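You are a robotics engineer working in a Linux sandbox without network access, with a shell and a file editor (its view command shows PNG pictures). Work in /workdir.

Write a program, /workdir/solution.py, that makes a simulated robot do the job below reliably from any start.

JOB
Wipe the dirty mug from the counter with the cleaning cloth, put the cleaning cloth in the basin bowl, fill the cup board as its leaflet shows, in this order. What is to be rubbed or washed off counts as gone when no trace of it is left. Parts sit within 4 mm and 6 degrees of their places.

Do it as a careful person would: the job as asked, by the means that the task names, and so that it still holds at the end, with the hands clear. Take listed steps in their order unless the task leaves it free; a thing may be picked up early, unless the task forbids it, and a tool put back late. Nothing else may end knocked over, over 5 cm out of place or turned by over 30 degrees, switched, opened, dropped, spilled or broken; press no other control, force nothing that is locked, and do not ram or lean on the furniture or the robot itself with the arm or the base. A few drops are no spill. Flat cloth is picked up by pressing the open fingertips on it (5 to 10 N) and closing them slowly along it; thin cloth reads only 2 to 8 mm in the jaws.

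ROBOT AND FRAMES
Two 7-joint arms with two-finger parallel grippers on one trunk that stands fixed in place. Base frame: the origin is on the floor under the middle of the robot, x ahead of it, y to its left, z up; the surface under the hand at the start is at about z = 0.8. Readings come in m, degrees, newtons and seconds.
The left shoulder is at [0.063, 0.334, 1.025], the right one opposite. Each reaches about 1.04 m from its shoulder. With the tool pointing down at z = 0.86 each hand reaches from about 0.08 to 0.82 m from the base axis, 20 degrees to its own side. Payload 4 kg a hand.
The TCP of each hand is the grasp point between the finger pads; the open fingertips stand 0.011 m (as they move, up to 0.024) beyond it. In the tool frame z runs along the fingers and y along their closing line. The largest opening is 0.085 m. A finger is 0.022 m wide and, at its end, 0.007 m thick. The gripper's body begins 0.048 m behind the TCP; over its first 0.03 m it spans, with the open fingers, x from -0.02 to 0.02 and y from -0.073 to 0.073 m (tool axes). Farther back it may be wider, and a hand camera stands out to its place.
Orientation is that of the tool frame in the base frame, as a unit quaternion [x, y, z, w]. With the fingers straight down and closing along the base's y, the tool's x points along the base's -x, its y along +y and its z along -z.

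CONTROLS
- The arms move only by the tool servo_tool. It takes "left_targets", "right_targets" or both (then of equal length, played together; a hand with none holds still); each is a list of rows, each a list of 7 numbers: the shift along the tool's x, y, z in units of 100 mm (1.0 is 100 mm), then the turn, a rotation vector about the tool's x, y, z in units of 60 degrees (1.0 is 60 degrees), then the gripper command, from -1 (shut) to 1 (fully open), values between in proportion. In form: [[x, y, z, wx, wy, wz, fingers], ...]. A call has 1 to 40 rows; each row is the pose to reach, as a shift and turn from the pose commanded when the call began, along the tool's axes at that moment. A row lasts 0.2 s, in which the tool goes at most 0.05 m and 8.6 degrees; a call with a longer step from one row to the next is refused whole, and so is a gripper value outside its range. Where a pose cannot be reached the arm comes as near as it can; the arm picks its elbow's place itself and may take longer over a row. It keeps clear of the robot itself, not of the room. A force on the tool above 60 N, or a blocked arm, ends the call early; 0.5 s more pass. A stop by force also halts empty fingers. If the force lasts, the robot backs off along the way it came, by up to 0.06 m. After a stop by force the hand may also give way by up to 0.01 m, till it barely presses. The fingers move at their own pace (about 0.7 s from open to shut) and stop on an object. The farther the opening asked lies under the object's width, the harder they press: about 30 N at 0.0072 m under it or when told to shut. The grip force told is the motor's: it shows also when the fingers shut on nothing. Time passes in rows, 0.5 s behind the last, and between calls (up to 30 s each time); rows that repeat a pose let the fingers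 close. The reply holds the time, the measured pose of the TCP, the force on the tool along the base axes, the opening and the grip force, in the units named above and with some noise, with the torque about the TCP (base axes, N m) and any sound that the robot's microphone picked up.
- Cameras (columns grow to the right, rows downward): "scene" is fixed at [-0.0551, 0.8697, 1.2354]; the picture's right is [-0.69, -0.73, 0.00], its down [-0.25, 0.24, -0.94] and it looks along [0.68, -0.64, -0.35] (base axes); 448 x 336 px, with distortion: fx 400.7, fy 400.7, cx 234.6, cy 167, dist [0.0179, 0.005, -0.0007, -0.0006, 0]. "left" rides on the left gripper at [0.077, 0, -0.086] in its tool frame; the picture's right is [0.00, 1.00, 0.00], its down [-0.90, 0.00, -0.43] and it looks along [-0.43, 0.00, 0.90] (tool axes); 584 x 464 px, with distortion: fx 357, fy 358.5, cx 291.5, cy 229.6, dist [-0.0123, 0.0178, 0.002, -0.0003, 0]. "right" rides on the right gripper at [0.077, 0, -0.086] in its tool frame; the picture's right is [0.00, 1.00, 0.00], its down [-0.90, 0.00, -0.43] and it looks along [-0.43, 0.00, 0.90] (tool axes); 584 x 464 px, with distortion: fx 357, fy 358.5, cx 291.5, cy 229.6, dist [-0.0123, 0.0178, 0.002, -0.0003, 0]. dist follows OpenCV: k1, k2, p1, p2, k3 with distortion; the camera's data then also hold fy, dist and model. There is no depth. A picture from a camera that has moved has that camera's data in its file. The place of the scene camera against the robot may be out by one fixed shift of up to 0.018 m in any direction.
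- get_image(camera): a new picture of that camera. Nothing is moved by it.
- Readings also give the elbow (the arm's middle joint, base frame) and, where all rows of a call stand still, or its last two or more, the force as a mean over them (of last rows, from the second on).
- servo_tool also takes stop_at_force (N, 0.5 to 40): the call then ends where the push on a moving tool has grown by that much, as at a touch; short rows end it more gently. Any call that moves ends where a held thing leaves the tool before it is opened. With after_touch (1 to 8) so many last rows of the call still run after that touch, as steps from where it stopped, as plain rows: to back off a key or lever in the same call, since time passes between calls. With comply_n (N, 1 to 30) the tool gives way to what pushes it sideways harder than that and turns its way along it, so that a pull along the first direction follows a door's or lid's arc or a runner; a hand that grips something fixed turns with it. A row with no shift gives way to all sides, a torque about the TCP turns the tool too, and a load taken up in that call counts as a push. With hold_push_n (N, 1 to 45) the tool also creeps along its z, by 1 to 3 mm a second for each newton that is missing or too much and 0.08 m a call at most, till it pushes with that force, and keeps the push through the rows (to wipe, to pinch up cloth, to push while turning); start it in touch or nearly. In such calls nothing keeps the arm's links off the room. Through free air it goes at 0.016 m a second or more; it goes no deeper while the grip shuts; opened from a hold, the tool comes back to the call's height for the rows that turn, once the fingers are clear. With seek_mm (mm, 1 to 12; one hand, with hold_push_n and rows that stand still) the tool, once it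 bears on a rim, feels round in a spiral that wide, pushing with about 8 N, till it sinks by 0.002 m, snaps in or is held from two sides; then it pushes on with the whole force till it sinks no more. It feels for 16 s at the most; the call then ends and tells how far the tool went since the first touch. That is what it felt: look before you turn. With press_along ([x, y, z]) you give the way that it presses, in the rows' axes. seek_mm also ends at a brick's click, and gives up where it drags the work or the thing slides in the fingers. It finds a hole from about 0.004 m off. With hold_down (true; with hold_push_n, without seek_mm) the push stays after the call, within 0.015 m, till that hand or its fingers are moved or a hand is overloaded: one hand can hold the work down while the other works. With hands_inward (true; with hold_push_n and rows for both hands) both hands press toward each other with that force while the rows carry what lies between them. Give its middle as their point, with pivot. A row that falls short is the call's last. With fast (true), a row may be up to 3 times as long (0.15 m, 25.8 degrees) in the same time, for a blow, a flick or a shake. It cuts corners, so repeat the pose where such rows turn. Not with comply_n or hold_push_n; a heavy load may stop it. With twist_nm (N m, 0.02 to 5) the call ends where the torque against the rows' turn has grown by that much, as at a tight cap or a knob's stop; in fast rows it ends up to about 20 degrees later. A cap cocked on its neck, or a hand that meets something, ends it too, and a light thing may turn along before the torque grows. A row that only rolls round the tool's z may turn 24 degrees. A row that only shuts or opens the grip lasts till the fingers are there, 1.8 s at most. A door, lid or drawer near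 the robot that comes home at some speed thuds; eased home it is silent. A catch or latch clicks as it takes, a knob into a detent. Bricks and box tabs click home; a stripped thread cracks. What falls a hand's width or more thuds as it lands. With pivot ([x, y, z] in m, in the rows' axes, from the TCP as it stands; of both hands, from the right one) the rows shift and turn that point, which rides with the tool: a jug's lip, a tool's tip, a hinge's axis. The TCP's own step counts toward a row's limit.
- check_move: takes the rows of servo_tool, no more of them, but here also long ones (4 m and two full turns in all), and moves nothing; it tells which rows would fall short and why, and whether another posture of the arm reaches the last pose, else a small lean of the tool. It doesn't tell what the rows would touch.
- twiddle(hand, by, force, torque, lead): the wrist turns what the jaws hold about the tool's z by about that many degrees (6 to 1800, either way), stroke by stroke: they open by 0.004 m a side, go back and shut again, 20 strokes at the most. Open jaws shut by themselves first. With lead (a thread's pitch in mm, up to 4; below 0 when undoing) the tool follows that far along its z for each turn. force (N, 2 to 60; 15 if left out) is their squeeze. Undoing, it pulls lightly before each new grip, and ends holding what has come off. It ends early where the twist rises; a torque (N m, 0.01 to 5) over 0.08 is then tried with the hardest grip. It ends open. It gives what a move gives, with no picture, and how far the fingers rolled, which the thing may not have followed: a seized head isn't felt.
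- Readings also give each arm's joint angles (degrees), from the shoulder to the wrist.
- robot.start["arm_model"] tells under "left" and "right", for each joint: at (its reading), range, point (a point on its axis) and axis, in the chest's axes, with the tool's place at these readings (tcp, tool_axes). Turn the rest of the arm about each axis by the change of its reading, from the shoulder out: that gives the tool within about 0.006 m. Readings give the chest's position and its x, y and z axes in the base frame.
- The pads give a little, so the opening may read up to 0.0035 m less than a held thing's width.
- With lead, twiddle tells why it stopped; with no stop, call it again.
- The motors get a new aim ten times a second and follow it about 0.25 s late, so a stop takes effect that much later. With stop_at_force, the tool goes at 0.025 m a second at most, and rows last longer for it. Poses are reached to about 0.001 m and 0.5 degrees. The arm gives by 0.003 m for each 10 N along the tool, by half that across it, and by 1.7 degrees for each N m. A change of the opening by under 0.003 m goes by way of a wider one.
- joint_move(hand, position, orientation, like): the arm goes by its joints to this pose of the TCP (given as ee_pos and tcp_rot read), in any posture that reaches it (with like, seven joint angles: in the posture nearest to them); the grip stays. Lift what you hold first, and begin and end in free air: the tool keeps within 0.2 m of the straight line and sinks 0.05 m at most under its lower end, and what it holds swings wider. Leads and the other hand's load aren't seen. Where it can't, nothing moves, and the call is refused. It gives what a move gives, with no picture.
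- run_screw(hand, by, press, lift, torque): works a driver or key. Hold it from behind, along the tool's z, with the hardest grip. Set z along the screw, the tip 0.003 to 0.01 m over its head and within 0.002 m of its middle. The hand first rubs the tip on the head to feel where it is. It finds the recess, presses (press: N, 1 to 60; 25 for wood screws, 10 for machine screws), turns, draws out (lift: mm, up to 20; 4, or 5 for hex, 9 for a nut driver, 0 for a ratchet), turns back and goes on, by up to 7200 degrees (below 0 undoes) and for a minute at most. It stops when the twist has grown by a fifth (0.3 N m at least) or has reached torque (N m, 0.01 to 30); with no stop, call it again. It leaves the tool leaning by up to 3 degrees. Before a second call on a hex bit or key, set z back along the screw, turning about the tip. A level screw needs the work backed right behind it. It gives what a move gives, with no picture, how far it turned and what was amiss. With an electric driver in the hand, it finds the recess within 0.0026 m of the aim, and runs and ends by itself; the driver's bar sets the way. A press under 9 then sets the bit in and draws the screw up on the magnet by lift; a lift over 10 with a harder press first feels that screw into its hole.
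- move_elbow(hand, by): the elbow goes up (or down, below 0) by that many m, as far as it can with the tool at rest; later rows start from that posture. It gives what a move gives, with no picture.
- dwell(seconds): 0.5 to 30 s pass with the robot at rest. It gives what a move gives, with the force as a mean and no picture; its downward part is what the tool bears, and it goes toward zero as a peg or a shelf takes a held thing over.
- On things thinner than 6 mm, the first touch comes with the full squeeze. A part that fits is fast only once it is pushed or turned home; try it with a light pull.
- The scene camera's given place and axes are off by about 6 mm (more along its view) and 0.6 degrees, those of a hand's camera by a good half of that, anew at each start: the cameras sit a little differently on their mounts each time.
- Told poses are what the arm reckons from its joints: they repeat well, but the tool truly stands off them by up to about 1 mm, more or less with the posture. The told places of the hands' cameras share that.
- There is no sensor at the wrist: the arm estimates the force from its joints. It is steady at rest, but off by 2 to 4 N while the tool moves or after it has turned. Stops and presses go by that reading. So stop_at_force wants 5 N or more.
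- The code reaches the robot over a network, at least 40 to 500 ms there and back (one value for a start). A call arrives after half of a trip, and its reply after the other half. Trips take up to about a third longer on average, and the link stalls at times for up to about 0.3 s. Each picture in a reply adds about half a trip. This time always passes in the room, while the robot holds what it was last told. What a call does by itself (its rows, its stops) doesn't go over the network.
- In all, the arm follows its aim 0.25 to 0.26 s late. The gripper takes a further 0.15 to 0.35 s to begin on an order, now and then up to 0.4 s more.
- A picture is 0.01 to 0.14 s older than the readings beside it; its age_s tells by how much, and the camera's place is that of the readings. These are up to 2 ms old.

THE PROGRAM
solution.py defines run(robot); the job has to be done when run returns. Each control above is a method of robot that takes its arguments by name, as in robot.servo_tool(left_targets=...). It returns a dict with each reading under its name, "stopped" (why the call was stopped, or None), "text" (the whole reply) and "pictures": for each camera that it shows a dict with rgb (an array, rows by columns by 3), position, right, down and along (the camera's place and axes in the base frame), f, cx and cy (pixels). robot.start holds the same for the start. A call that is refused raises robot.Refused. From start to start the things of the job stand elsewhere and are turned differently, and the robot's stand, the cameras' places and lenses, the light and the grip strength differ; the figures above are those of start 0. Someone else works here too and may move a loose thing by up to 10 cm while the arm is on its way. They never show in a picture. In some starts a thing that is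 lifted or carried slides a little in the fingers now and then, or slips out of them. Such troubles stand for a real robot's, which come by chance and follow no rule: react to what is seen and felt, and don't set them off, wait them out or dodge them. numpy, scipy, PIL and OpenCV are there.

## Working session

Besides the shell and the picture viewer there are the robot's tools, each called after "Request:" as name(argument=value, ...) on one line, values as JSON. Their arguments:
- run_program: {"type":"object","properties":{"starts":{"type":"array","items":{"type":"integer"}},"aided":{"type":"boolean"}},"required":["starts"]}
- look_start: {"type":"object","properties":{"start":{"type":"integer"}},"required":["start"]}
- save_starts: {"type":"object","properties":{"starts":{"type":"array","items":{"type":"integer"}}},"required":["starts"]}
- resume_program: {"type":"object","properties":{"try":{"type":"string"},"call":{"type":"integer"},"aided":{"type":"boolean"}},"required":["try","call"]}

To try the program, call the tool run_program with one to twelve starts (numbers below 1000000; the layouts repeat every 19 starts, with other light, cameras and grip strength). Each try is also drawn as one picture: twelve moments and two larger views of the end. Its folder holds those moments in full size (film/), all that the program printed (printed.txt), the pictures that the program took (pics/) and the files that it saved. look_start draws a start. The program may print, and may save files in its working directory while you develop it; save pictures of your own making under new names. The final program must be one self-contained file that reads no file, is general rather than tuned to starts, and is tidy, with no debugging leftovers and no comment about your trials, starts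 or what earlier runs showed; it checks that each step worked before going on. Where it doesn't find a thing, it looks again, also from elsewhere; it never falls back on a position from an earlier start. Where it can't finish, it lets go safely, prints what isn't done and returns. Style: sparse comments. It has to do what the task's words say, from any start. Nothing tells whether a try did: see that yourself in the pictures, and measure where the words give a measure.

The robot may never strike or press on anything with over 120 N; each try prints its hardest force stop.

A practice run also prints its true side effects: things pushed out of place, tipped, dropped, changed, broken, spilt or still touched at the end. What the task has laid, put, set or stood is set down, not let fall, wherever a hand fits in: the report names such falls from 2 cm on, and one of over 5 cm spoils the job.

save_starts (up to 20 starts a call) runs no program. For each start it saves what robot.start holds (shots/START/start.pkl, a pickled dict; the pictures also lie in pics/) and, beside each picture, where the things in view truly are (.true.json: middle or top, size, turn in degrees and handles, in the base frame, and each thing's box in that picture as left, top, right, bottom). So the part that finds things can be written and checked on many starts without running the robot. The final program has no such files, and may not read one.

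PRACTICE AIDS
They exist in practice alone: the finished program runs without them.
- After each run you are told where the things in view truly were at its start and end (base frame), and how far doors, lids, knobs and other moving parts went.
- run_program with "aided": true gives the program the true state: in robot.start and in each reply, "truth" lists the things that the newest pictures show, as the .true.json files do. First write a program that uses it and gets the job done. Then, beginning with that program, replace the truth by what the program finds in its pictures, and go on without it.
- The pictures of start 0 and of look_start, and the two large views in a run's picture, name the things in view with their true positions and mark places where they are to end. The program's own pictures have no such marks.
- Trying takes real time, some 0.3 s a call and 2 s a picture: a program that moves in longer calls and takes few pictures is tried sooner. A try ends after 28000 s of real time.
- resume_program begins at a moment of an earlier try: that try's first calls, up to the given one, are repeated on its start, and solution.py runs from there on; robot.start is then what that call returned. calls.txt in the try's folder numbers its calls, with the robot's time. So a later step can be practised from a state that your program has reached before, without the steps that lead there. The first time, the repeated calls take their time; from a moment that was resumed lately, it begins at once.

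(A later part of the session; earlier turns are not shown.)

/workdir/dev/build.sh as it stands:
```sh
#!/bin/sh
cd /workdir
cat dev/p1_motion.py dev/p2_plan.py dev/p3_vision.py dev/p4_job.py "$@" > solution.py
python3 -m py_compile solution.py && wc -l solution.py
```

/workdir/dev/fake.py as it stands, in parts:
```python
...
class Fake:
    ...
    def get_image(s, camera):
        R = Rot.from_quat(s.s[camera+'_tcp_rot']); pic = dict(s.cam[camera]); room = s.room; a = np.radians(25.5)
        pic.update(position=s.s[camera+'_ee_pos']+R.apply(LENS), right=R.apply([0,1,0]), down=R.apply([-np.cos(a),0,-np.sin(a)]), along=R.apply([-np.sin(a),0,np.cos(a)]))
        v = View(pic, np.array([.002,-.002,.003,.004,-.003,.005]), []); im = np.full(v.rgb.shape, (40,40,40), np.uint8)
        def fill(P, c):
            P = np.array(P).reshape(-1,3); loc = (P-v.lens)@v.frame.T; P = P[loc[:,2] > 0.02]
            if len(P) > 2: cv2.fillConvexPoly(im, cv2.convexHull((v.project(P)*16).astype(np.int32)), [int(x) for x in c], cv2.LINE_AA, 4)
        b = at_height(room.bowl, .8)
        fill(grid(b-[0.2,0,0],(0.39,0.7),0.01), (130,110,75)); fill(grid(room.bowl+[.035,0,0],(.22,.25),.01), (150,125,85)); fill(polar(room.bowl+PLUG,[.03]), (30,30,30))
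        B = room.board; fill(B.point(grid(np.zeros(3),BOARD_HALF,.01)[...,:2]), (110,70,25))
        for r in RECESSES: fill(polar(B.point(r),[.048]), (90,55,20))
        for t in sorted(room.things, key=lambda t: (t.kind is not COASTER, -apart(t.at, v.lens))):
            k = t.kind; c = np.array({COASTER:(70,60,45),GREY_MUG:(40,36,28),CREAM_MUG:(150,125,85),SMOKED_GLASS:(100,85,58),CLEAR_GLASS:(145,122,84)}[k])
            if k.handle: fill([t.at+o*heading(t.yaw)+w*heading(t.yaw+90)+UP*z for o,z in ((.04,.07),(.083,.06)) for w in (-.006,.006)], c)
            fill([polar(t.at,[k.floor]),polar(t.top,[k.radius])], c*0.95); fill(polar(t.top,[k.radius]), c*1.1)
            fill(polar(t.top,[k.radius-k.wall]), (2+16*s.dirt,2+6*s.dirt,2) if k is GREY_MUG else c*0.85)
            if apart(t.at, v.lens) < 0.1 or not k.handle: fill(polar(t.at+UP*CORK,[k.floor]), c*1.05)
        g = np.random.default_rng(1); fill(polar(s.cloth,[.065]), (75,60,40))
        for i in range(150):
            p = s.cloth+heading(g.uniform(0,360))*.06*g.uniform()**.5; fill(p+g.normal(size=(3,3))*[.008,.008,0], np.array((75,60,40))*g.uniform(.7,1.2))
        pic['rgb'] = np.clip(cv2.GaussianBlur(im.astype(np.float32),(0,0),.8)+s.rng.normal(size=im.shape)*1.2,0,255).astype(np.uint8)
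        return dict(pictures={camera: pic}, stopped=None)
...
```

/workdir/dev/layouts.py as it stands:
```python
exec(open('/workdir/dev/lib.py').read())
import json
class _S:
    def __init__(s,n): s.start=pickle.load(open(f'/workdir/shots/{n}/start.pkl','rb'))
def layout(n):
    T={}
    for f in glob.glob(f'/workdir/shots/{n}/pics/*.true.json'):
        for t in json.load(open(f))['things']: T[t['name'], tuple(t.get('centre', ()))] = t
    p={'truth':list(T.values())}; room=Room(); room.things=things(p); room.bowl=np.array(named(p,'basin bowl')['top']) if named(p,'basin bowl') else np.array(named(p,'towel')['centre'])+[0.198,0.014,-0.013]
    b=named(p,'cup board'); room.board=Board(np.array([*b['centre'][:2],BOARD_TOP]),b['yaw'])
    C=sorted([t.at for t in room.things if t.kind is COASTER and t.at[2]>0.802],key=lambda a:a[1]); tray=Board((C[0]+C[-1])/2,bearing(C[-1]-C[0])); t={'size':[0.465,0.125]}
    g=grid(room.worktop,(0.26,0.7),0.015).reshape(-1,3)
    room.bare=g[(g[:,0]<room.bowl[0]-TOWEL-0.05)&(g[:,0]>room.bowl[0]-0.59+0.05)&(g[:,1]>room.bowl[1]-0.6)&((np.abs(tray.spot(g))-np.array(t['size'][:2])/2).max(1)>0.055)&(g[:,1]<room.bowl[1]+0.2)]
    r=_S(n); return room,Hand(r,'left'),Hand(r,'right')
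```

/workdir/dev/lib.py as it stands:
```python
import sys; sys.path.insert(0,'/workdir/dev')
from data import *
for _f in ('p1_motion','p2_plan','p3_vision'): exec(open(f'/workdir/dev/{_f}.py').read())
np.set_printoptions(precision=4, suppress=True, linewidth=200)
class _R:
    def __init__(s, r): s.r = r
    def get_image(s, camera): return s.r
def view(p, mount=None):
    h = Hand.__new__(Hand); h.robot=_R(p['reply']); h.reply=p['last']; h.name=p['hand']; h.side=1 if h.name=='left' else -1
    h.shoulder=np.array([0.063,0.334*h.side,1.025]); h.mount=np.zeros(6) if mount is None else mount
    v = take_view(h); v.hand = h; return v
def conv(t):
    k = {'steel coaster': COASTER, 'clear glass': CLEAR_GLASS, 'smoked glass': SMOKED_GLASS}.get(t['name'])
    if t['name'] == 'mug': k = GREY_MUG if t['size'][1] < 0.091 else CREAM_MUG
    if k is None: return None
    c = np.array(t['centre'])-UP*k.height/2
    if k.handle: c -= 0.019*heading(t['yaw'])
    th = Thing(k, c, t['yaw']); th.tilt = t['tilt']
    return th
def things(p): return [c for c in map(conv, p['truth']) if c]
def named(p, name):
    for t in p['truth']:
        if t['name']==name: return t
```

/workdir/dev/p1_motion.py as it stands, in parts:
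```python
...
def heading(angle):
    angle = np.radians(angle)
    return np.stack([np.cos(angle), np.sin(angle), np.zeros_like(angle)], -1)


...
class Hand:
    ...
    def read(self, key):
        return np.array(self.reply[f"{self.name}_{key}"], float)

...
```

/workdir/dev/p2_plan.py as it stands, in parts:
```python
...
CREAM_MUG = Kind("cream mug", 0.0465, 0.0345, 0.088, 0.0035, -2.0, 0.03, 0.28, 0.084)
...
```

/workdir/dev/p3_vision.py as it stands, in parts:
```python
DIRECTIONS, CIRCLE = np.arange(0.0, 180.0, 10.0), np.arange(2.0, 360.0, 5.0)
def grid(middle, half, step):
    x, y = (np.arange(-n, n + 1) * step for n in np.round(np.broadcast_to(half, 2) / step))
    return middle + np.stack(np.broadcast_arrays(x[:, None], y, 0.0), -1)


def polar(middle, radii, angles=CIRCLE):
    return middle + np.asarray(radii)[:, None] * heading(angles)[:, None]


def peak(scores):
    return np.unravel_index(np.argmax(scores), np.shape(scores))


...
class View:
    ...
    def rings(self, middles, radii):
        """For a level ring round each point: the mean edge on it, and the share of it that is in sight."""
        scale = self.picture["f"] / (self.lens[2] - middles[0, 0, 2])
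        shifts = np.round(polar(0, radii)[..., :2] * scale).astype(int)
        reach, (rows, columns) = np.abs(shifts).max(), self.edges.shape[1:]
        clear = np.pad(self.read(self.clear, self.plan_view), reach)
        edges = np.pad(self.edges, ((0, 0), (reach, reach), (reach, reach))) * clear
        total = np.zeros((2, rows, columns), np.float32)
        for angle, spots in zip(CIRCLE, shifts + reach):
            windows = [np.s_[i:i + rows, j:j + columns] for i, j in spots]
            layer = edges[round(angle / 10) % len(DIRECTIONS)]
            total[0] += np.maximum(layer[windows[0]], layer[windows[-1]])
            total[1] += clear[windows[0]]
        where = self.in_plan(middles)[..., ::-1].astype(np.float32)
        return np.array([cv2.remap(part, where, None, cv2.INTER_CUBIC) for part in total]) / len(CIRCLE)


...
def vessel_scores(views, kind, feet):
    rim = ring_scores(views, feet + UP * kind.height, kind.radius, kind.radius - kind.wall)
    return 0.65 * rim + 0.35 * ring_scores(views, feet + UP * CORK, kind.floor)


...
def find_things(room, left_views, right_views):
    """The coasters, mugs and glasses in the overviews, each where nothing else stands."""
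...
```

View /workdir/start0/pics/000_scene.png

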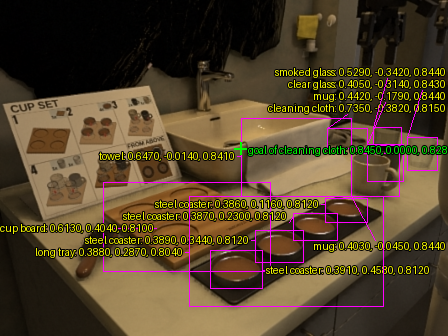

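```bash
cd /workdir && sed -i 's/CREAM_MUG:(150,125,85)/CREAM_MUG:(190,165,120)/; s/SMOKED_GLASS:(100,85,58),CLEAR_GLASS:(145,122,84)/SMOKED_GLASS:(90,76,52),CLEAR_GLASS:(165,140,96)/' dev/fake.py && python3 - <<'E'
import re
s=open('/workdir/dev/fake.py').read()
s=s.replace("fill(polar(s.cloth,[.065]), (75,60,40))","fill(s.cloth+heading(np.arange(0.,360,72))*.07, (75,60,40))")
open('/workdir/dev/fake.py','w').write(s)
E
dev/build.sh dev/logger.py && time python3 dev/fake.py 11 > /tmp/fake.txt; grep -v "^#" /tmp/fake.txt | cut -c1-250
```

```text
1219 solution.py
===== 11
DBG bowl [0.847 0.055 0.828] 0.6893138
DBG board Board(at=array([0.639 , 0.4263, 0.82  ]), yaw=-79.21788389913053) 102.33817305877804
DBG cal Board(at=array([0.6389, 0.4229, 0.82  ]), yaw=-79.19695833084754) [ 0.0022 -0.0018  0.004   0.0037 -0.0027  0.0016] [(Board(at=array([0.6389, 0.4228, 0.82  ]), yaw=-79.21094911676384), 130.50881517898293), (Board(at=array([0.6388, 0.4229, 0.8
DBG bowl [0.844 0.05  0.828] 0.6861037
DBG things [('coaster', array([0.366, 0.19 , 0.8  ])), ('coaster', array([0.36 , 0.303, 0.8  ])), ('coaster', array([0.355, 0.416, 0.8  ])), ('coaster', array([0.349, 0.53 , 0.8  ])), ('grey mug', array([ 0.647, -0.173,  0.8  ])), ('cream mug', array
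DBG locate cream mug [ 0.413  -0.1554  0.8   ] 0.7089671 0.17
DBG   neighbour grey mug 0.08071231777803664 0.096456975
DBG   neighbour smoked glass 0.13765344595719814 0.13140933
DBG   neighbour clear glass 0.05254155309736192 0.2081965
DBG 0.6539844
DBG locate grey mug [ 0.7097 -0.288   0.8   ] 0.19771947 0.17
DBG locate grey mug [ 0.733  -0.3104  0.8   ] 0.22065292 0.3
DBG locate grey mug [ 0.7296 -0.3102  0.8   ] 0.2084954 0.3
DBG locate grey mug [ 0.7387 -0.3282  0.8   ] 0.2073148 0.3
DBG locate grey mug [ 0.7291 -0.3123  0.8   ] 0.2225439 0.3
DBG locate grey mug [ 0.7295 -0.3103  0.8   ] 0.2090873 0.3
Trouble: the grey mug is not to be seen
DBG locate cream mug [ 0.4129 -0.1553  0.8   ] 0.7135864 0.17
DBG   neighbour grey mug 0.13495581578177723 0.09034431
DBG   neighbour smoked glass 0.13747841870763425 0.13692237
DBG   neighbour clear glass 0.051916953369422134 0.2199808
DBG 0.65434784
DBG locate grey mug [ 0.7098 -0.2878  0.8   ] 0.20290299 0.17
DBG locate grey mug [ 0.729  -0.3123  0.8   ] 0.21939671 0.3
DBG locate grey mug [ 0.7296 -0.3105  0.8   ] 0.20961303 0.3
DBG locate grey mug [ 0.7135 -0.332   0.8   ] 0.2041343 0.3
DBG locate grey mug [ 0.731  -0.3095  0.8   ] 0.22379299 0.3
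DBG locate grey mug [ 0.7296 -0.3104  0.8   ] 0.20951432 0.3
Trouble: the grey mug is not to be seen
DBG locate cream mug [ 0.413  -0.1554  0.8   ] 0.7140989 0.17
DBG   neighbour grey mug 0.1329072644649151 0.090678155
DBG   neighbour smoked glass 0.13978920285486135 0.13291584
DBG   neighbour clear glass 0.05190902971383122 0.21522212
DBG 0.65492576
DBG locate grey mug [ 0.7099 -0.2879  0.8   ] 0.19456579 0.17
DBG locate grey mug [ 0.7311 -0.3095  0.8   ] 0.2193344 0.3
DBG locate grey mug [ 0.7296 -0.3105  0.8   ] 0.20840046 0.3
DBG locate grey mug [ 0.7426 -0.3312  0.8   ] 0.20811653 0.3
DBG locate grey mug [ 0.731  -0.3096  0.8   ] 0.22276133 0.3
DBG locate grey mug [ 0.7296 -0.3105  0.8   ] 0.20630933 0.3
Trouble: the grey mug is not to be seen
DBG locate cream mug [ 0.4129 -0.1553  0.8   ] 0.7111191 0.17
DBG   neighbour grey mug 0.09255931770357986 0.093652934
DBG   neighbour smoked glass 0.13707156125147058 0.13590981
DBG   neighbour clear glass 0.052346692798300745 0.21410275
DBG 0.65054333
DBG locate grey mug [ 0.7098 -0.2878  0.8   ] 0.19895403 0.17
DBG locate grey mug [ 0.7291 -0.3123  0.8   ] 0.22212815 0.3
DBG locate grey mug [ 0.7296 -0.3104  0.8   ] 0.20877849 0.3
DBG locate grey mug [ 0.7592 -0.301   0.8   ] 0.20394656 0.3
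DBG locate grey mug [ 0.7286 -0.3121  0.8   ] 0.21986166 0.3
DBG locate grey mug [ 0.7305 -0.3107  0.8   ] 0.20622844 0.3
Trouble: the grey mug is not to be seen
Giving up, as the grey mug is not to be seen. Not done: wipe the dirty mug; put the cleaning cloth in the basin bowl; fill the cup board; take the hands clear.
wall 43                                                                                                                                                                                                                                                   
END time 253 dirt 1.0 cloth False board 0.0 off [534.1, 279.3, 421.5, 240.8, 225.0, 731.5, 228.0, 689.4] left over ['']
real	0m43.765s
user	0m43.857s
sys	0m0.915s
```

```bash
cd /workdir && grep "DBG things" /tmp/fake.txt; python3 - <<'E'
import pickle, numpy as np, cv2
log=pickle.load(open('/tmp/fake/log.pkl','rb'))
ims=[list(r['pictures'].values())[0]['rgb'] for n,k,r in log if n=='get_image']
im=np.vstack([np.hstack(ims[2:4]),np.hstack(ims[4:6])])
cv2.imwrite('/tmp/a.png',im[...,::-1])
exec(open('/workdir/dev/layouts.py').read())
r,_,_=layout(11)
print([(t.kind.name,t.at) for t in r.cups])
E
```

```text
DBG things [('coaster', array([0.366, 0.19 , 0.8  ])), ('coaster', array([0.36 , 0.303, 0.8  ])), ('coaster', array([0.355, 0.416, 0.8  ])), ('coaster', array([0.349, 0.53 , 0.8  ])), ('grey mug', array([ 0.647, -0.173,  0.8  ])), ('cream mug', array([ 0.413, -0.153,  0.8  ])), ('smoked glass', array([ 0.529, -0.337,  0.8  ])), ('clear glass', array([ 0.355, -0.341,  0.8  ]))] [ 0.7373 -0.3257  0.815 ]
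[('grey mug', array([ 0.4133, -0.1555,  0.8005])), ('cream mug', array([ 0.3733, -0.0112,  0.8   ])), ('clear glass', array([ 0.357 , -0.345 ,  0.8005])), ('smoked glass', array([ 0.529 , -0.34  ,  0.8005]))]
```

View /tmp/a.png

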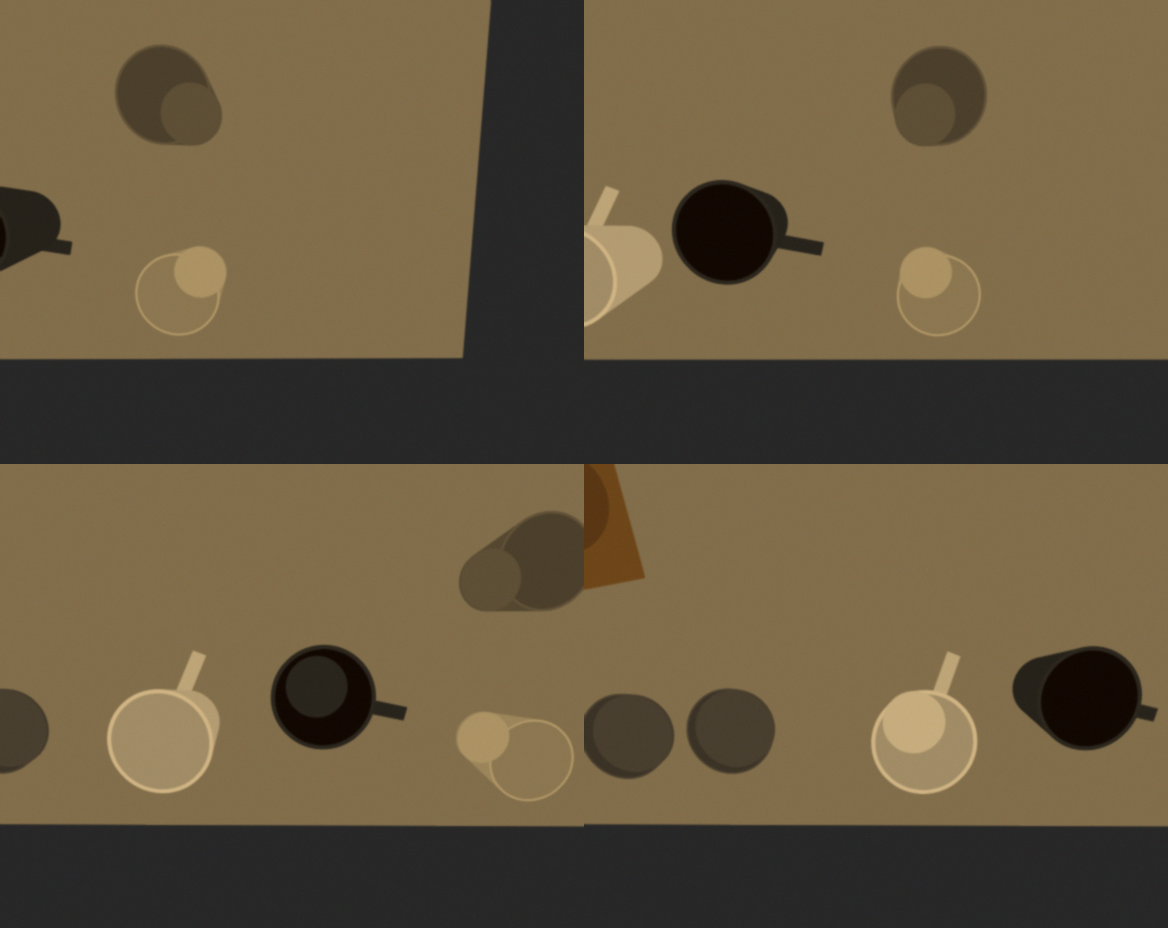

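```bash
cd /workdir && cat dev/data.py; python3 - <<'E'
import pickle, numpy as np, cv2
exec(open('/workdir/dev/layouts.py').read())
log=pickle.load(open('/tmp/fake/log.pkl','rb'))
P=[];last=None
for n,k,r in log:
    if n=='get_image': P.append(dict(reply=r,last=last,hand=k['camera']))
    else: last=r
print([(i,p['hand'],p['reply']['tag']) for i,p in enumerate(P[:16])])
room,_,_=layout(11)
RV=[view(p) for p in P[2:6]]; LV=[view(p) for p in P[10:13]]
feet = grid(room.worktop, (0.26, 0.75), 0.001)
s=vessel_scores(RV,CREAM_MUG,feet); print(s.max(), feet[peak(s)])
T=find_things(room,LV,RV); print([(t.kind.name,t.at) for t in T])
s2=vessel_scores(RV,CREAM_MUG,feet); print(s2.max(), feet[peak(s2)])
cv2.imwrite('/tmp/a.png',np.vstack([s[::-1,::-1]*400,s2[::-1,::-1]*400, cv2.resize(np.hstack([v.clear for v in RV]),(s.shape[1],300))*255]))
E
```

```text
import pickle, glob, numpy as np, sys
sys.path.insert(0,'/workdir/dev')
def pics(run):
    log = pickle.load(open(f'/workdir/runs/{run}/log.pkl','rb'))
    out = []
    for i,(n,kw,r) in enumerate(log):
        if n=='get_image':
            out.append(dict(i=i, hand=kw['camera'], tag=r.get('tag'), pic=r['pictures'][kw['camera']], truth=r.get('truth'), reply=r, run=run, last=last))
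        elif 'left_ee_pos' in r: last = r
    return out
R9 = [f'009_start{s}' for s in (1,3,4,9,13,14,6,7)]
def tile(ims, cols, out, gamma=1.5, scale=1, labels=None):
    import cv2
    ims = [np.dstack([m]*3) if m.ndim==2 else m for m in ims]
    ims = [(255*(np.clip(m,0,255)/255)**(1/gamma)).astype('uint8') for m in ims]
    if scale!=1: ims=[cv2.resize(m,None,fx=scale,fy=scale,interpolation=cv2.INTER_AREA if scale<1 else cv2.INTER_CUBIC) for m in ims]
    h=max(m.shape[0] for m in ims); w=max(m.shape[1] for m in ims)
    W=np.zeros((h*((len(ims)+cols-1)//cols), w*min(cols,len(ims)),3),'uint8')
    for k,m in enumerate(ims):
        m=np.ascontiguousarray(m)
        if labels: cv2.putText(m,str(labels[k]),(3,12),cv2.FONT_HERSHEY_SIMPLEX,0.4,(0,255,255),1)
        W[k//cols*h:k//cols*h+m.shape[0], k%cols*w:k%cols*w+m.shape[1]]=m
    cv2.imwrite(out,W[...,::-1])
R10 = [f'010_start{s}' for s in (19,21,24,27,29,30,31,34,16,36,37,33)]
[(0, 'right', 'survey'), (1, 'right', 'survey'), (2, 'right', 'survey'), (3, 'right', 'survey'), (4, 'right', 'survey'), (5, 'right', 'survey'), (6, 'left', 'survey/calibrate'), (7, 'left', 'survey/calibrate'), (8, 'left', 'survey/calibrate'), (9, 'left', 'survey/calibrate'), (10, 'left', 'survey'), (11, 'left', 'survey'), (12, 'left', 'survey'), (13, 'left', 'survey'), (14, 'left', 'find_dirty_mug/locate'), (15, 'right', 'find_dirty_mug/locate')]
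62.596024 [ 0.647 -0.173  0.8  ]Traceback (most recent call last):
  File "<stdin>", line 13, in <module>
  File "<string>", line 231, in find_things
Failed: a coaster is not to be seen
```

View /tmp/a.png

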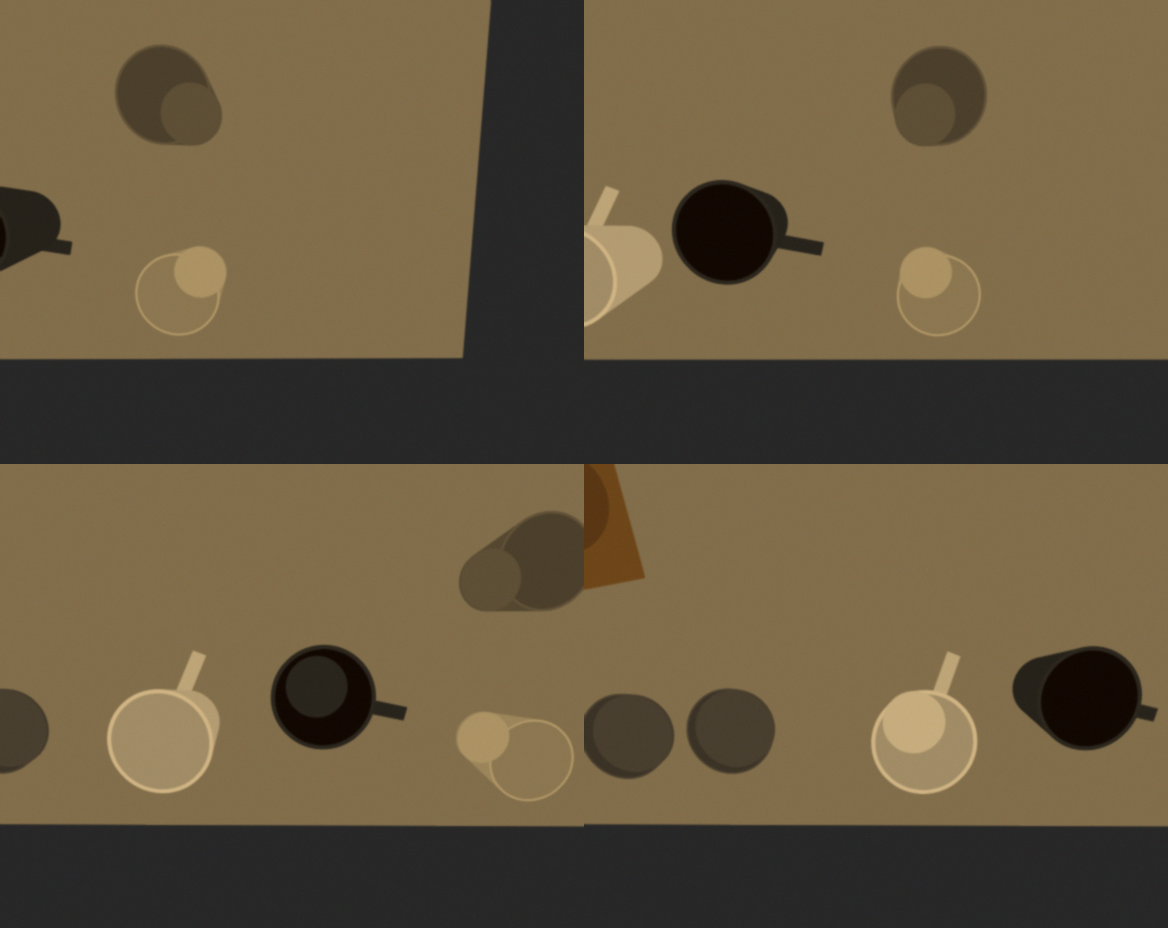

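```bash
cd /workdir && python3 - <<'E'
s=open('/workdir/dev/p3_vision.py').read()
s=s.replace("return np.array([cv2.remap(part, where, None, cv2.INTER_CUBIC) for part in total]) / len(CIRCLE)","return np.maximum([cv2.remap(part, where, None, cv2.INTER_CUBIC) for part in total], 0) / len(CIRCLE)")
open('/workdir/dev/p3_vision.py','w').write(s)
E
dev/build.sh dev/logger.py && time python3 dev/fake.py 11 > /tmp/fake.txt; grep -v "^#" /tmp/fake.txt | grep -v neighbour | cut -c1-200
```

```text
1219 solution.py
===== 11
DBG bowl [0.847 0.055 0.828] 0.6893138
DBG board Board(at=array([0.639 , 0.4263, 0.82  ]), yaw=-79.21788389913053) 102.33817305877804
DBG cal Board(at=array([0.6389, 0.4229, 0.82  ]), yaw=-79.19695833084754) [ 0.0022 -0.0018  0.004   0.0037 -0.0027  0.0016] [(Board(at=array([0.6389, 0.4228, 0.82  ]), yaw=-79.21094911676384), 130.508
DBG bowl [0.844 0.05  0.828] 0.6861037
DBG things [('coaster', array([0.366, 0.19 , 0.8  ])), ('coaster', array([0.36 , 0.303, 0.8  ])), ('coaster', array([0.355, 0.416, 0.8  ])), ('coaster', array([0.349, 0.53 , 0.8  ])), ('grey mug', arr
DBG locate cream mug [ 0.3729 -0.0111  0.8   ] 0.72295576 0.17
DBG -0.093194686
DBG locate grey mug [ 0.4129 -0.1554  0.8   ] 0.70112026 0.17
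DBG 0.6552372
DBG locate grey mug [ 0.4108 -0.1547  0.8   ] 0.69639593 0.17
DBG carry grey mug right 3.5722233231345326 [  0.4409  -0.123    0.881  -43.5      0.       0.5   ] [  0.393   -0.2199   0.881  110.       0.       0.5   ] 0.04800000000000004
DBG   prepinch 0.004962556600061768 0.5200313
---- released grey mug drop 0.0005
DBG locate grey mug [ 0.4322 -0.2033  0.8   ] 0.7085405 0.17
DBG cloth [ 0.7369 -0.3263  0.815 ] 0.66635644
DBG cloth close [ 0.7362 -0.3255  0.815 ] 0.6704929
DBG locate grey mug [ 0.4321 -0.2032  0.8   ] 0.7101998 0.17
DBG stains [1.0, 0.18811932]
DBG locate grey mug [ 0.4321 -0.2032  0.8   ] 0.7153327 0.17
DBG stains [1.0, 0.18811932, -0.16585054]
DBG locate grey mug [ 0.4321 -0.2032  0.8   ] 0.71524704 0.17
DBG stains [1.0, 0.18811932, -0.16585054, -0.15613571]
DBG cloth [ 0.8354 -0.028   0.843 ] 0.6781318
DBG see board Board(at=array([0.6388, 0.4227, 0.82  ]), yaw=-79.21310408645041) 137.11689743593337
DBG slide [0.   0.02 0.  ] [0.07274548157147655, -0.010456590538498782]
DBG see board Board(at=array([0.6387, 0.4225, 0.82  ]), yaw=-79.21577075740664) 51.46912765264512
DBG see board Board(at=array([0.6388, 0.4448, 0.82  ]), yaw=-79.20970289113725) 138.67707601852715
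DBG slide [0. 0. 0.] [0.07275469484076048, 0.011570709612469816]
DBG locate coaster [0.3486 0.5299 0.8   ] 0.5277957 0.17
DBG carry coaster left 0.03150764349606152 [ 0.3211  0.5657  0.8335 37.5     0.     -0.    ] [ 0.7015  0.4291  0.8445 37.5     0.     -0.    ] 0.04500000000000004
DBG   prepinch 0.0037237398287592195 0.4391272
DBG   held board 23.284443847317284
---- released coaster drop 0.0005
DBG locate coaster [0.7291 0.3931 0.814 ] 0.67157274 0.17
DBG see board Board(at=array([0.6394, 0.4451, 0.82  ]), yaw=-79.23286219460859) 40.82937780410052
DBG RESULT coaster [-0.4839 -0.3766  0.    ] 79.23286219460857
DBG locate coaster [0.3552 0.4157 0.8   ] 0.5348839 0.17
DBG carry coaster left 0.14470249775702437 [ 0.3435  0.4593  0.8335 15.      0.     -0.    ] [ 0.6686  0.5536  0.8445 52.5     0.     -0.    ] 0.04500000000000004
DBG   prepinch 0.0006961673959098514 0.42566854
DBG   held board 20.38562468275428
---- released coaster drop 0.0005
DBG locate coaster [0.7038 0.526  0.814 ] 0.63987446 0.17
DBG see board Board(at=array([0.6391, 0.445 , 0.82  ]), yaw=-79.13192969128752) 34.009315838962806
DBG RESULT coaster [-0.1959 -0.2121  0.    ] 116.6319296912875
DBG locate coaster [0.3601 0.3026 0.8   ] 0.5403455 0.17
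DBG carry coaster left 0.009118611419484684 [ 0.366   0.3474  0.8335 -7.5     0.     -0.    ] [ 0.6027  0.413   0.8445 -7.5     0.     -0.    ] 0.04500000000000004
DBG   prepinch 0.0037688059413883263 0.43447483
DBG   held board 15.997611672356726
---- released coaster drop 0.0005
DBG locate coaster [0.5965 0.3683 0.814 ] 0.6412108 0.17
DBG see board Board(at=array([0.6391, 0.4441, 0.82  ]), yaw=-79.25096809606848) 26.266449006907642
DBG RESULT coaster [-0.1417  0.9459  0.    ] 79.2509680960685
DBG locate coaster [0.3657 0.1893 0.8   ] 0.5387573 0.17
DBG carry coaster left 0.0077358656870782 [  0.383    0.231    0.8335 -22.5      0.      -0.    ] [  0.5887   0.5417   0.8445 -22.5      0.      -0.    ] 0.04500000000000004
DBG   prepinch 0.0002937228164877107 0.43278638
DBG   held board 9.094001603126525
---- released coaster drop 0.0005
DBG locate coaster [0.5716 0.4994 0.814 ] 0.6199978 0.17
DBG see board Board(at=array([0.6385, 0.445 , 0.82  ]), yaw=-79.0910477020207) 17.876810562759637
DBG RESULT coaster [ 0.8187 -1.2119  0.    ] 79.09104770202072
DBG locate cream mug [ 0.3729 -0.0111  0.8   ] 0.72904205 0.17
DBG carry cream mug left 0.3474093183870355 [  0.3624  -0.0549   0.882  -13.5      0.      -2.    ] [  0.6607   0.512    0.9    -71.591    0.      -2.    ] 0.04800000000000004
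DBG   prepinch 0.000671725309568445 0.47453836
DBG   held board 15.733987668156624
---- released cream mug drop 0.0
DBG locate cream mug [0.7031 0.5254 0.818 ] 0.7118634 0.17
DBG see board Board(at=array([0.6386, 0.4452, 0.82  ]), yaw=-79.22268669363325) 26.796073809855436
DBG RESULT cream mug [-0.5266 -0.8764  0.    ] 0.2226866936332499
DBG locate grey mug [ 0.4321 -0.2032  0.8   ] 0.718718 0.17
DBG carry grey mug left 2.6075214595770158 [   0.4723   -0.2202    0.8824 -114.5       8.        0.5   ] [  0.6901   0.3736   0.9004 115.7773   8.       0.5   ] 0.04800000000000004
DBG   prepinch 0.0007012670204128651 0.50779206
DBG   held board 11.451631609424949
---- released grey mug drop 0.0
DBG locate grey mug [0.728  0.3926 0.818 ] 0.72109324 0.17
DBG see board Board(at=array([0.6391, 0.4449, 0.82  ]), yaw=-79.23907302331493) 15.549253547489638
DBG RESULT grey mug [-1.366  -0.7467  0.    ] -0.26092697668508436
DBG locate smoked glass [ 0.5288 -0.34    0.8   ] 0.6577535 0.17
DBG carry smoked glass left 2.143577783902606 [  0.5487  -0.3073   0.885  -37.5     27.      -4.    ] [  0.6166   0.4008   0.903  -37.5     27.      -4.    ] 0.04800000000000004
DBG   prepinch 0.00013040639102864066 0.5180174
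DBG   held board 6.743269115462899
---- released smoked glass drop 0.0005
DBG locate smoked glass [0.5966 0.3679 0.818 ] 0.6953762 0.17
DBG see board Board(at=array([0.639 , 0.4444, 0.82  ]), yaw=-79.27550534085933) 21.892878710627553
DBG RESULT smoked glass [0.1072 0.2563 0.    ] 79.2755053408593
DBG locate clear glass [ 0.3567 -0.3448  0.8   ] 0.6689531 0.17
DBG carry clear glass left 1.0699024068254557 [  0.3768  -0.315    0.8814 -37.5     14.      -4.5   ] [  0.5915   0.5301   0.8994 -37.5     14.      -4.5   ] 0.04800000000000004
DBG   prepinch 0.00012703932254334922 0.5216549
DBG   held board 7.994632960930466
---- released clear glass drop 0.0005
DBG locate clear glass [0.5715 0.4998 0.818 ] 0.68306345 0.17
DBG see board Board(at=array([0.6385, 0.4448, 0.82  ]), yaw=-79.15318426187115) 18.51942485764622
DBG RESULT clear glass [ 0.6308 -0.7316  0.    ] 79.15318426187116
DBG locate cream mug [0.7031 0.5254 0.818 ] 0.72929364 0.17
DBG see board Board(at=array([0.6387, 0.4453, 0.82  ]), yaw=-79.1891999094014) 14.508983971327542
DBG RESULT cream mug [-0.5642 -1.0115  0.    ] 0.18919990940139542
DBG locate grey mug [0.728  0.3926 0.818 ] 0.7243057 0.17
DBG see board Board(at=array([0.6391, 0.445 , 0.82  ]), yaw=-79.22034225791941) 13.510180189609528
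DBG RESULT grey mug [-1.3849 -0.8117  0.    ] -0.27965774208058747
DBG locate smoked glass [0.5966 0.3679 0.818 ] 0.7093246 0.17
DBG see board Board(at=array([0.6389, 0.4443, 0.82  ]), yaw=-79.23923319017014) 19.026569083184008
DBG RESULT smoked glass [0.1019 0.3486 0.    ] 79.23923319017013
Done.
wall 57                                                                                                                                                                                                 
END time 535 dirt 0 cloth True board 0.022 off [1.5, 1.0, 0.7, 0.6, 0.3, 0.7, 0.4, 0.1] left over ['']
real	0m57.601s
user	0m57.656s
sys	0m0.984s
```

Request:
run_program(starts=[0,3,5,6,11,14,16,9], aided=true)

```text
start 0: the program ran to its end; ended at 839 s after 404 calls; force stops 0; side effects: none; picture: runs/012_start0/film.png
truly, at the start (base frame, m): cleaning cloth middle [0.735, -0.382, 0.815], its own corners [[0.678, -0.374, 0.822], [0.762, -0.396, 0.834], [0.795, -0.313, 0.804], [0.715, -0.307, 0.813]], 41% lying open; mug middle [0.442, -0.179, 0.844], turned -88.0 degrees; basin bowl top [0.845, 0.0, 0.828], turned -90.0 degrees; cup board middle [0.613, 0.404, 0.81], turned -90.0 degrees; steel coaster middle [0.386, 0.116, 0.812], turned -1.0 degrees; mug middle [0.403, -0.045, 0.844], turned 177.0 degrees; steel coaster middle [0.387, 0.23, 0.812], turned -1.0 degrees; steel coaster middle [0.389, 0.344, 0.812], turned -1.0 degrees; clear glass middle [0.405, -0.314, 0.843], turned 171.0 degrees; steel coaster middle [0.391, 0.458, 0.812], turned -1.0 degrees; smoked glass middle [0.529, -0.342, 0.844], turned 130.0 degrees; long tray middle [0.388, 0.287, 0.804], turned -91.0 degrees; towel middle [0.647, -0.014, 0.841], its own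 corners [[0.559, 0.173, 0.809], [0.519, -0.188, 0.809], [0.756, -0.195, 0.834], [0.756, 0.169, 0.832]], 45% lying open
truly, at the end (base frame, m): cleaning cloth middle [0.846, -0.1, 0.846], its own corners [[0.822, -0.097, 0.832], [0.864, -0.129, 0.884], [0.918, -0.101, 0.832], [0.833, -0.086, 0.83]], 32% lying open; mug middle [0.688, 0.32, 0.863], turned -90.0 degrees; cup board middle [0.613, 0.404, 0.81], turned -90.0 degrees; steel coaster middle [0.558, 0.474, 0.822], turned 0.0 degrees; mug middle [0.689, 0.458, 0.866], turned -91.0 degrees; steel coaster middle [0.557, 0.337, 0.822], turned 0.0 degrees; steel coaster middle [0.692, 0.473, 0.822], turned -1.0 degrees; clear glass middle [0.558, 0.472, 0.861], turned 174.0 degrees; steel coaster middle [0.691, 0.337, 0.822], turned 0.0 degrees; smoked glass middle [0.556, 0.337, 0.862], turned 128.0 degrees; hairbrush middle [0.626, 0.613, 0.82], turned -42.0 degrees; long tray middle [0.388, 0.287, 0.804], turned -91.0 degrees
truly, parts that move: tap lever turns from 0 (shut) to 24 (open) degrees: -0 at the start, -0 to -0 on the way, -0 at the end; tap heat collar turns from -45 (shut) to 45 (open) degrees: -33 at the start, -33 to -33 on the way, -33 at the end; pop-up plug slides from 0 (shut) to 11 (open) mm: -0 at the start, -0 to -0 on the way, -0 at the end; dish soap pump slides from 0 (shut) to 14 (open) mm: -0 at the start, -0 to -0 on the way, -0 at the end; top right vanity drawer slides from 0 (shut) to 465 (open) mm: 0 at the start, 0 to 0 on the way, 0 at the end; top left vanity drawer slides from 0 (shut) to 465 (open) mm: 0 at the start, 0 to 0 on the way, 0 at the end; second left vanity drawer slides from 0 (shut) to 465 (open) mm: 0 at the start, 0 to 0 on the way, 0 at the end; second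 right vanity drawer slides from 0 (shut) to 465 (open) mm: 0 at the start, 0 to 0 on the way, 0 at the end
                                                                                                                                                                                                                                                                                                                                                                                                                                                                                                                                                                                                                                                                                                                                                                                                                                                                                                                                                                                                                                                                                                                                                                                                                                                                                                                                                                                                                                                                                                                                                                                                                                                                                                                                                                                                                                                                                                                                                                                                                                                                                                                                                                                                                                                                                                                                                                                    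                                                                                                                                                                                                              .

start 3: the program did not end by itself; ended at 71 s after 31 calls; force stops 0; side effects: none; picture: runs/012_start3/film.png
truly, at the start (base frame, m): cleaning cloth middle [0.685, -0.332, 0.815], its own corners [[0.628, -0.324, 0.822], [0.712, -0.346, 0.834], [0.745, -0.263, 0.804], [0.665, -0.257, 0.813]], 41% lying open; mug middle [0.375, -0.209, 0.844], turned 12.0 degrees; basin bowl top [0.795, 0.05, 0.828], turned -90.0 degrees; cup board middle [0.587, 0.433, 0.81], turned 93.0 degrees; steel coaster middle [0.352, 0.225, 0.812], turned 36.0 degrees; mug middle [0.39, -0.007, 0.844], turned -128.0 degrees; steel coaster middle [0.328, 0.345, 0.812], turned 5.0 degrees; steel coaster middle [0.317, 0.458, 0.812], turned 5.0 degrees; clear glass middle [0.325, -0.41, 0.843], turned -85.0 degrees; steel coaster middle [0.306, 0.572, 0.812], turned 5.0 degrees; smoked glass middle [0.439, -0.417, 0.844], turned 35.0 degrees; towel middle [0.597, 0.036, 0.841], its own corners [[0.509, 0.223, 0.809], [0.469, -0.138, 0.809], [0.706, -0.145, 0.834], [0.706, 0.219, 0.832]], 45% lying open
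truly, at the end (base frame, m): cleaning cloth middle [0.685, -0.332, 0.815], its own corners [[0.628, -0.324, 0.822], [0.712, -0.346, 0.834], [0.745, -0.263, 0.804], [0.665, -0.257, 0.813]], 41% lying open; mug middle [0.375, -0.209, 0.844], turned 12.0 degrees; basin bowl top [0.795, 0.05, 0.828], turned -90.0 degrees; cup board middle [0.587, 0.433, 0.81], turned 93.0 degrees; steel coaster middle [0.352, 0.225, 0.812], turned 36.0 degrees; mug middle [0.39, -0.007, 0.844], turned -128.0 degrees; steel coaster middle [0.328, 0.345, 0.812], turned 5.0 degrees; steel coaster middle [0.317, 0.458, 0.812], turned 5.0 degrees; clear glass middle [0.325, -0.41, 0.843], turned -85.0 degrees; steel coaster middle [0.306, 0.572, 0.812], turned 5.0 degrees; smoked glass middle [0.439, -0.417, 0.844], turned 35.0 degrees; towel middle [0.597, 0.036, 0.841], its own corners [[0.509, 0.223, 0.809], [0.469, -0.138, 0.809], [0.706, -0.145, 0.834], [0.706, 0.219, 0.832]], 45% lying open; pop-up plug middle [0.84, 0.05, 0.839], slid to -0.0 (shut 0.0, open 0.011); tap lever middle [0.965, 0.067, 1.103], turned to -0.0 degrees (shut 0.0, open 24.0); tap heat collar middle [1.0, 0.045, 1.082], turned to -33.0 degrees (shut -45.0, open 45.0); dish soap pump middle [0.839, -0.558, 0.968], slid to -0.0 (shut 0.0, open 0.014)
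truly, parts that move: dish soap pump slides from 0 (shut) to 14 (open) mm: -0 at the start, -0 to -0 on the way, -0 at the end; top left vanity drawer slides from 0 (shut) to 465 (open) mm: 0 at the start, 0 to 0 on the way, 0 at the end; tap lever turns from 0 (shut) to 24 (open) degrees: -0 at the start, -0 to -0 on the way, -0 at the end; tap heat collar turns from -45 (shut) to 45 (open) degrees: -33 at the start, -33 to -33 on the way, -33 at the end; top right vanity drawer slides from 0 (shut) to 465 (open) mm: 0 at the start, 0 to 0 on the way, 0 at the end; pop-up plug slides from 0 (shut) to 11 (open) mm: -0 at the start, -0 to -0 on the way, -0 at the end
, -19, 65, 22, 60, -26] travel  
#4 pic right survey
DBG bowl [0.789 0.048 0.828] 0.49614036
#5 t21.1 r [0.5714, -0.3721, 1.088] F [-2.0, 0.8, -5.4] gap 0.0853 0.0 q [-24, 10, -21, 96, 2, 47, 4] travel  
#6 pic right survey
#7 t23.8 r [0.3519, -0.4515, 1.0944] F [-0.6, -1.2, -5.4] gap 0.0853 0.1 q [-43, -11, -8, 110, -13, 66, 38] travel  
#8 pic right survey
#9 t26.1 r [0.3521, -0.2917, 1.094] F [-3.0, -1.9, -4.6] gap 0.0853 0.2 q [-38, -19, -32, 112, -13, 66, 10] travel  
#10 pic right survey
#11 t28.4 r [0.3519, -0.1318, 1.0938] F [-3.3, -1.9, -5.9] gap 0.0853 0.1 q [-49, -19, -68, 103, -12, 67, -18] travel  
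#12 pic right survey
#13 t30.7 r [0.3525, 0.0279, 1.0939] F [-2.9, -1.0, -4.5] gap 0.0853 0.1 q [-72, -32, -96, 84, -23, 76, -27] travel  
#14 pic right survey
#15 t35.0 r [0.45, -0.5804, 1.1194] F [-1.6, -1.1, -5.7] gap 0.0853 0.0 q [-67, 13, -40, 83, 7, 72, 7] travel  
#16 t37.2 l [0.5354, 0.4078, 1.1096] F [-0.3, 0.7, 3.2] gap 0.0853 0.0 q [-28, 7, -18, 94, -3, 56, 12] travel  
#17 pic left survey/calibrate
DBG board Board(at=array([0.5837, 0.4352, 0.82  ]), yaw=93.03545471271224) 82.39566806662828
#18 t42.8 l [0.5419, 0.4067, 1.0139] F [-0.2, 1.4, 2.9] gap 0.0853 0.1 q [-39, 27, -29, 85, -5, 67, 77] travel  
#19 pic left survey/calibrate
#20 t46.1 l [0.5579, 0.4266, 0.9345] F [-0.3, 1.0, 4.4] gap 0.0853 0.0 q [-13, 22, -2, 104, 1, 36, 0] travel  
#21 pic left survey/calibrate
#22 t49.4 l [0.5589, 0.4588, 1.0144] F [-0.2, 0.5, 3.4] gap 0.0853 0.1 q [11, 27, 25, 81, 6, 68, -76] travel  
#23 pic left survey/calibrate
DBG cal Board(at=array([0.5858, 0.4337, 0.82  ]), yaw=94.3870099130358) [ 0.0005 -0.0006 -0.004  -0.0015 -0.0037  0.0223] [(Board(at=array([0.5858, 0.4336, 0.82  ]), yaw=94.32698034637029), 107.22232050370775), (Board(at=array([0.5856, 0.4336, 0.82  ]), yaw=94.38772471245302), 81.63005232241005), (Board(at=array([0.5858, 0.4338, 0.82  ]), yaw=94.48517968581875), 93.37639662183821)]
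#24 t62.9 l [0.3522, 0.5282, 1.0941] F [-0.5, 0.3, 4.0] gap 0.0853 0.0 q [1, -7, 41, 106, -8, 66, 43] travel  
#25 pic left survey
#26 t65.4 l [0.352, 0.3081, 1.0938] F [-0.9, 2.2, 3.4] gap 0.0853 0.0 q [6, -16, 0, 113, 2, 64, -7] travel  
#27 pic left survey
#28 t67.9 l [0.3522, 0.0881, 1.0945] F [-0.7, 0.6, 4.5] gap 0.0853 0.2 q [17, 1, -34, 99, 16, 69, -55] travel  
#29 pic left survey
#30 t70.8 l [0.6315, 0.2208, 1.0533] F [-0.3, 1.3, 2.9] gap 0.0853 0.0 q [-13, 17, -25, 99, 1, 27, 11] travel  
#31 pic left survey
DBG bowl [0.796 0.051 0.828] 0.45451576

start 5: the program ran to its end; ended at 713 s after 345 calls; force stops 0; side effects: none; picture: runs/012_start5/film.png
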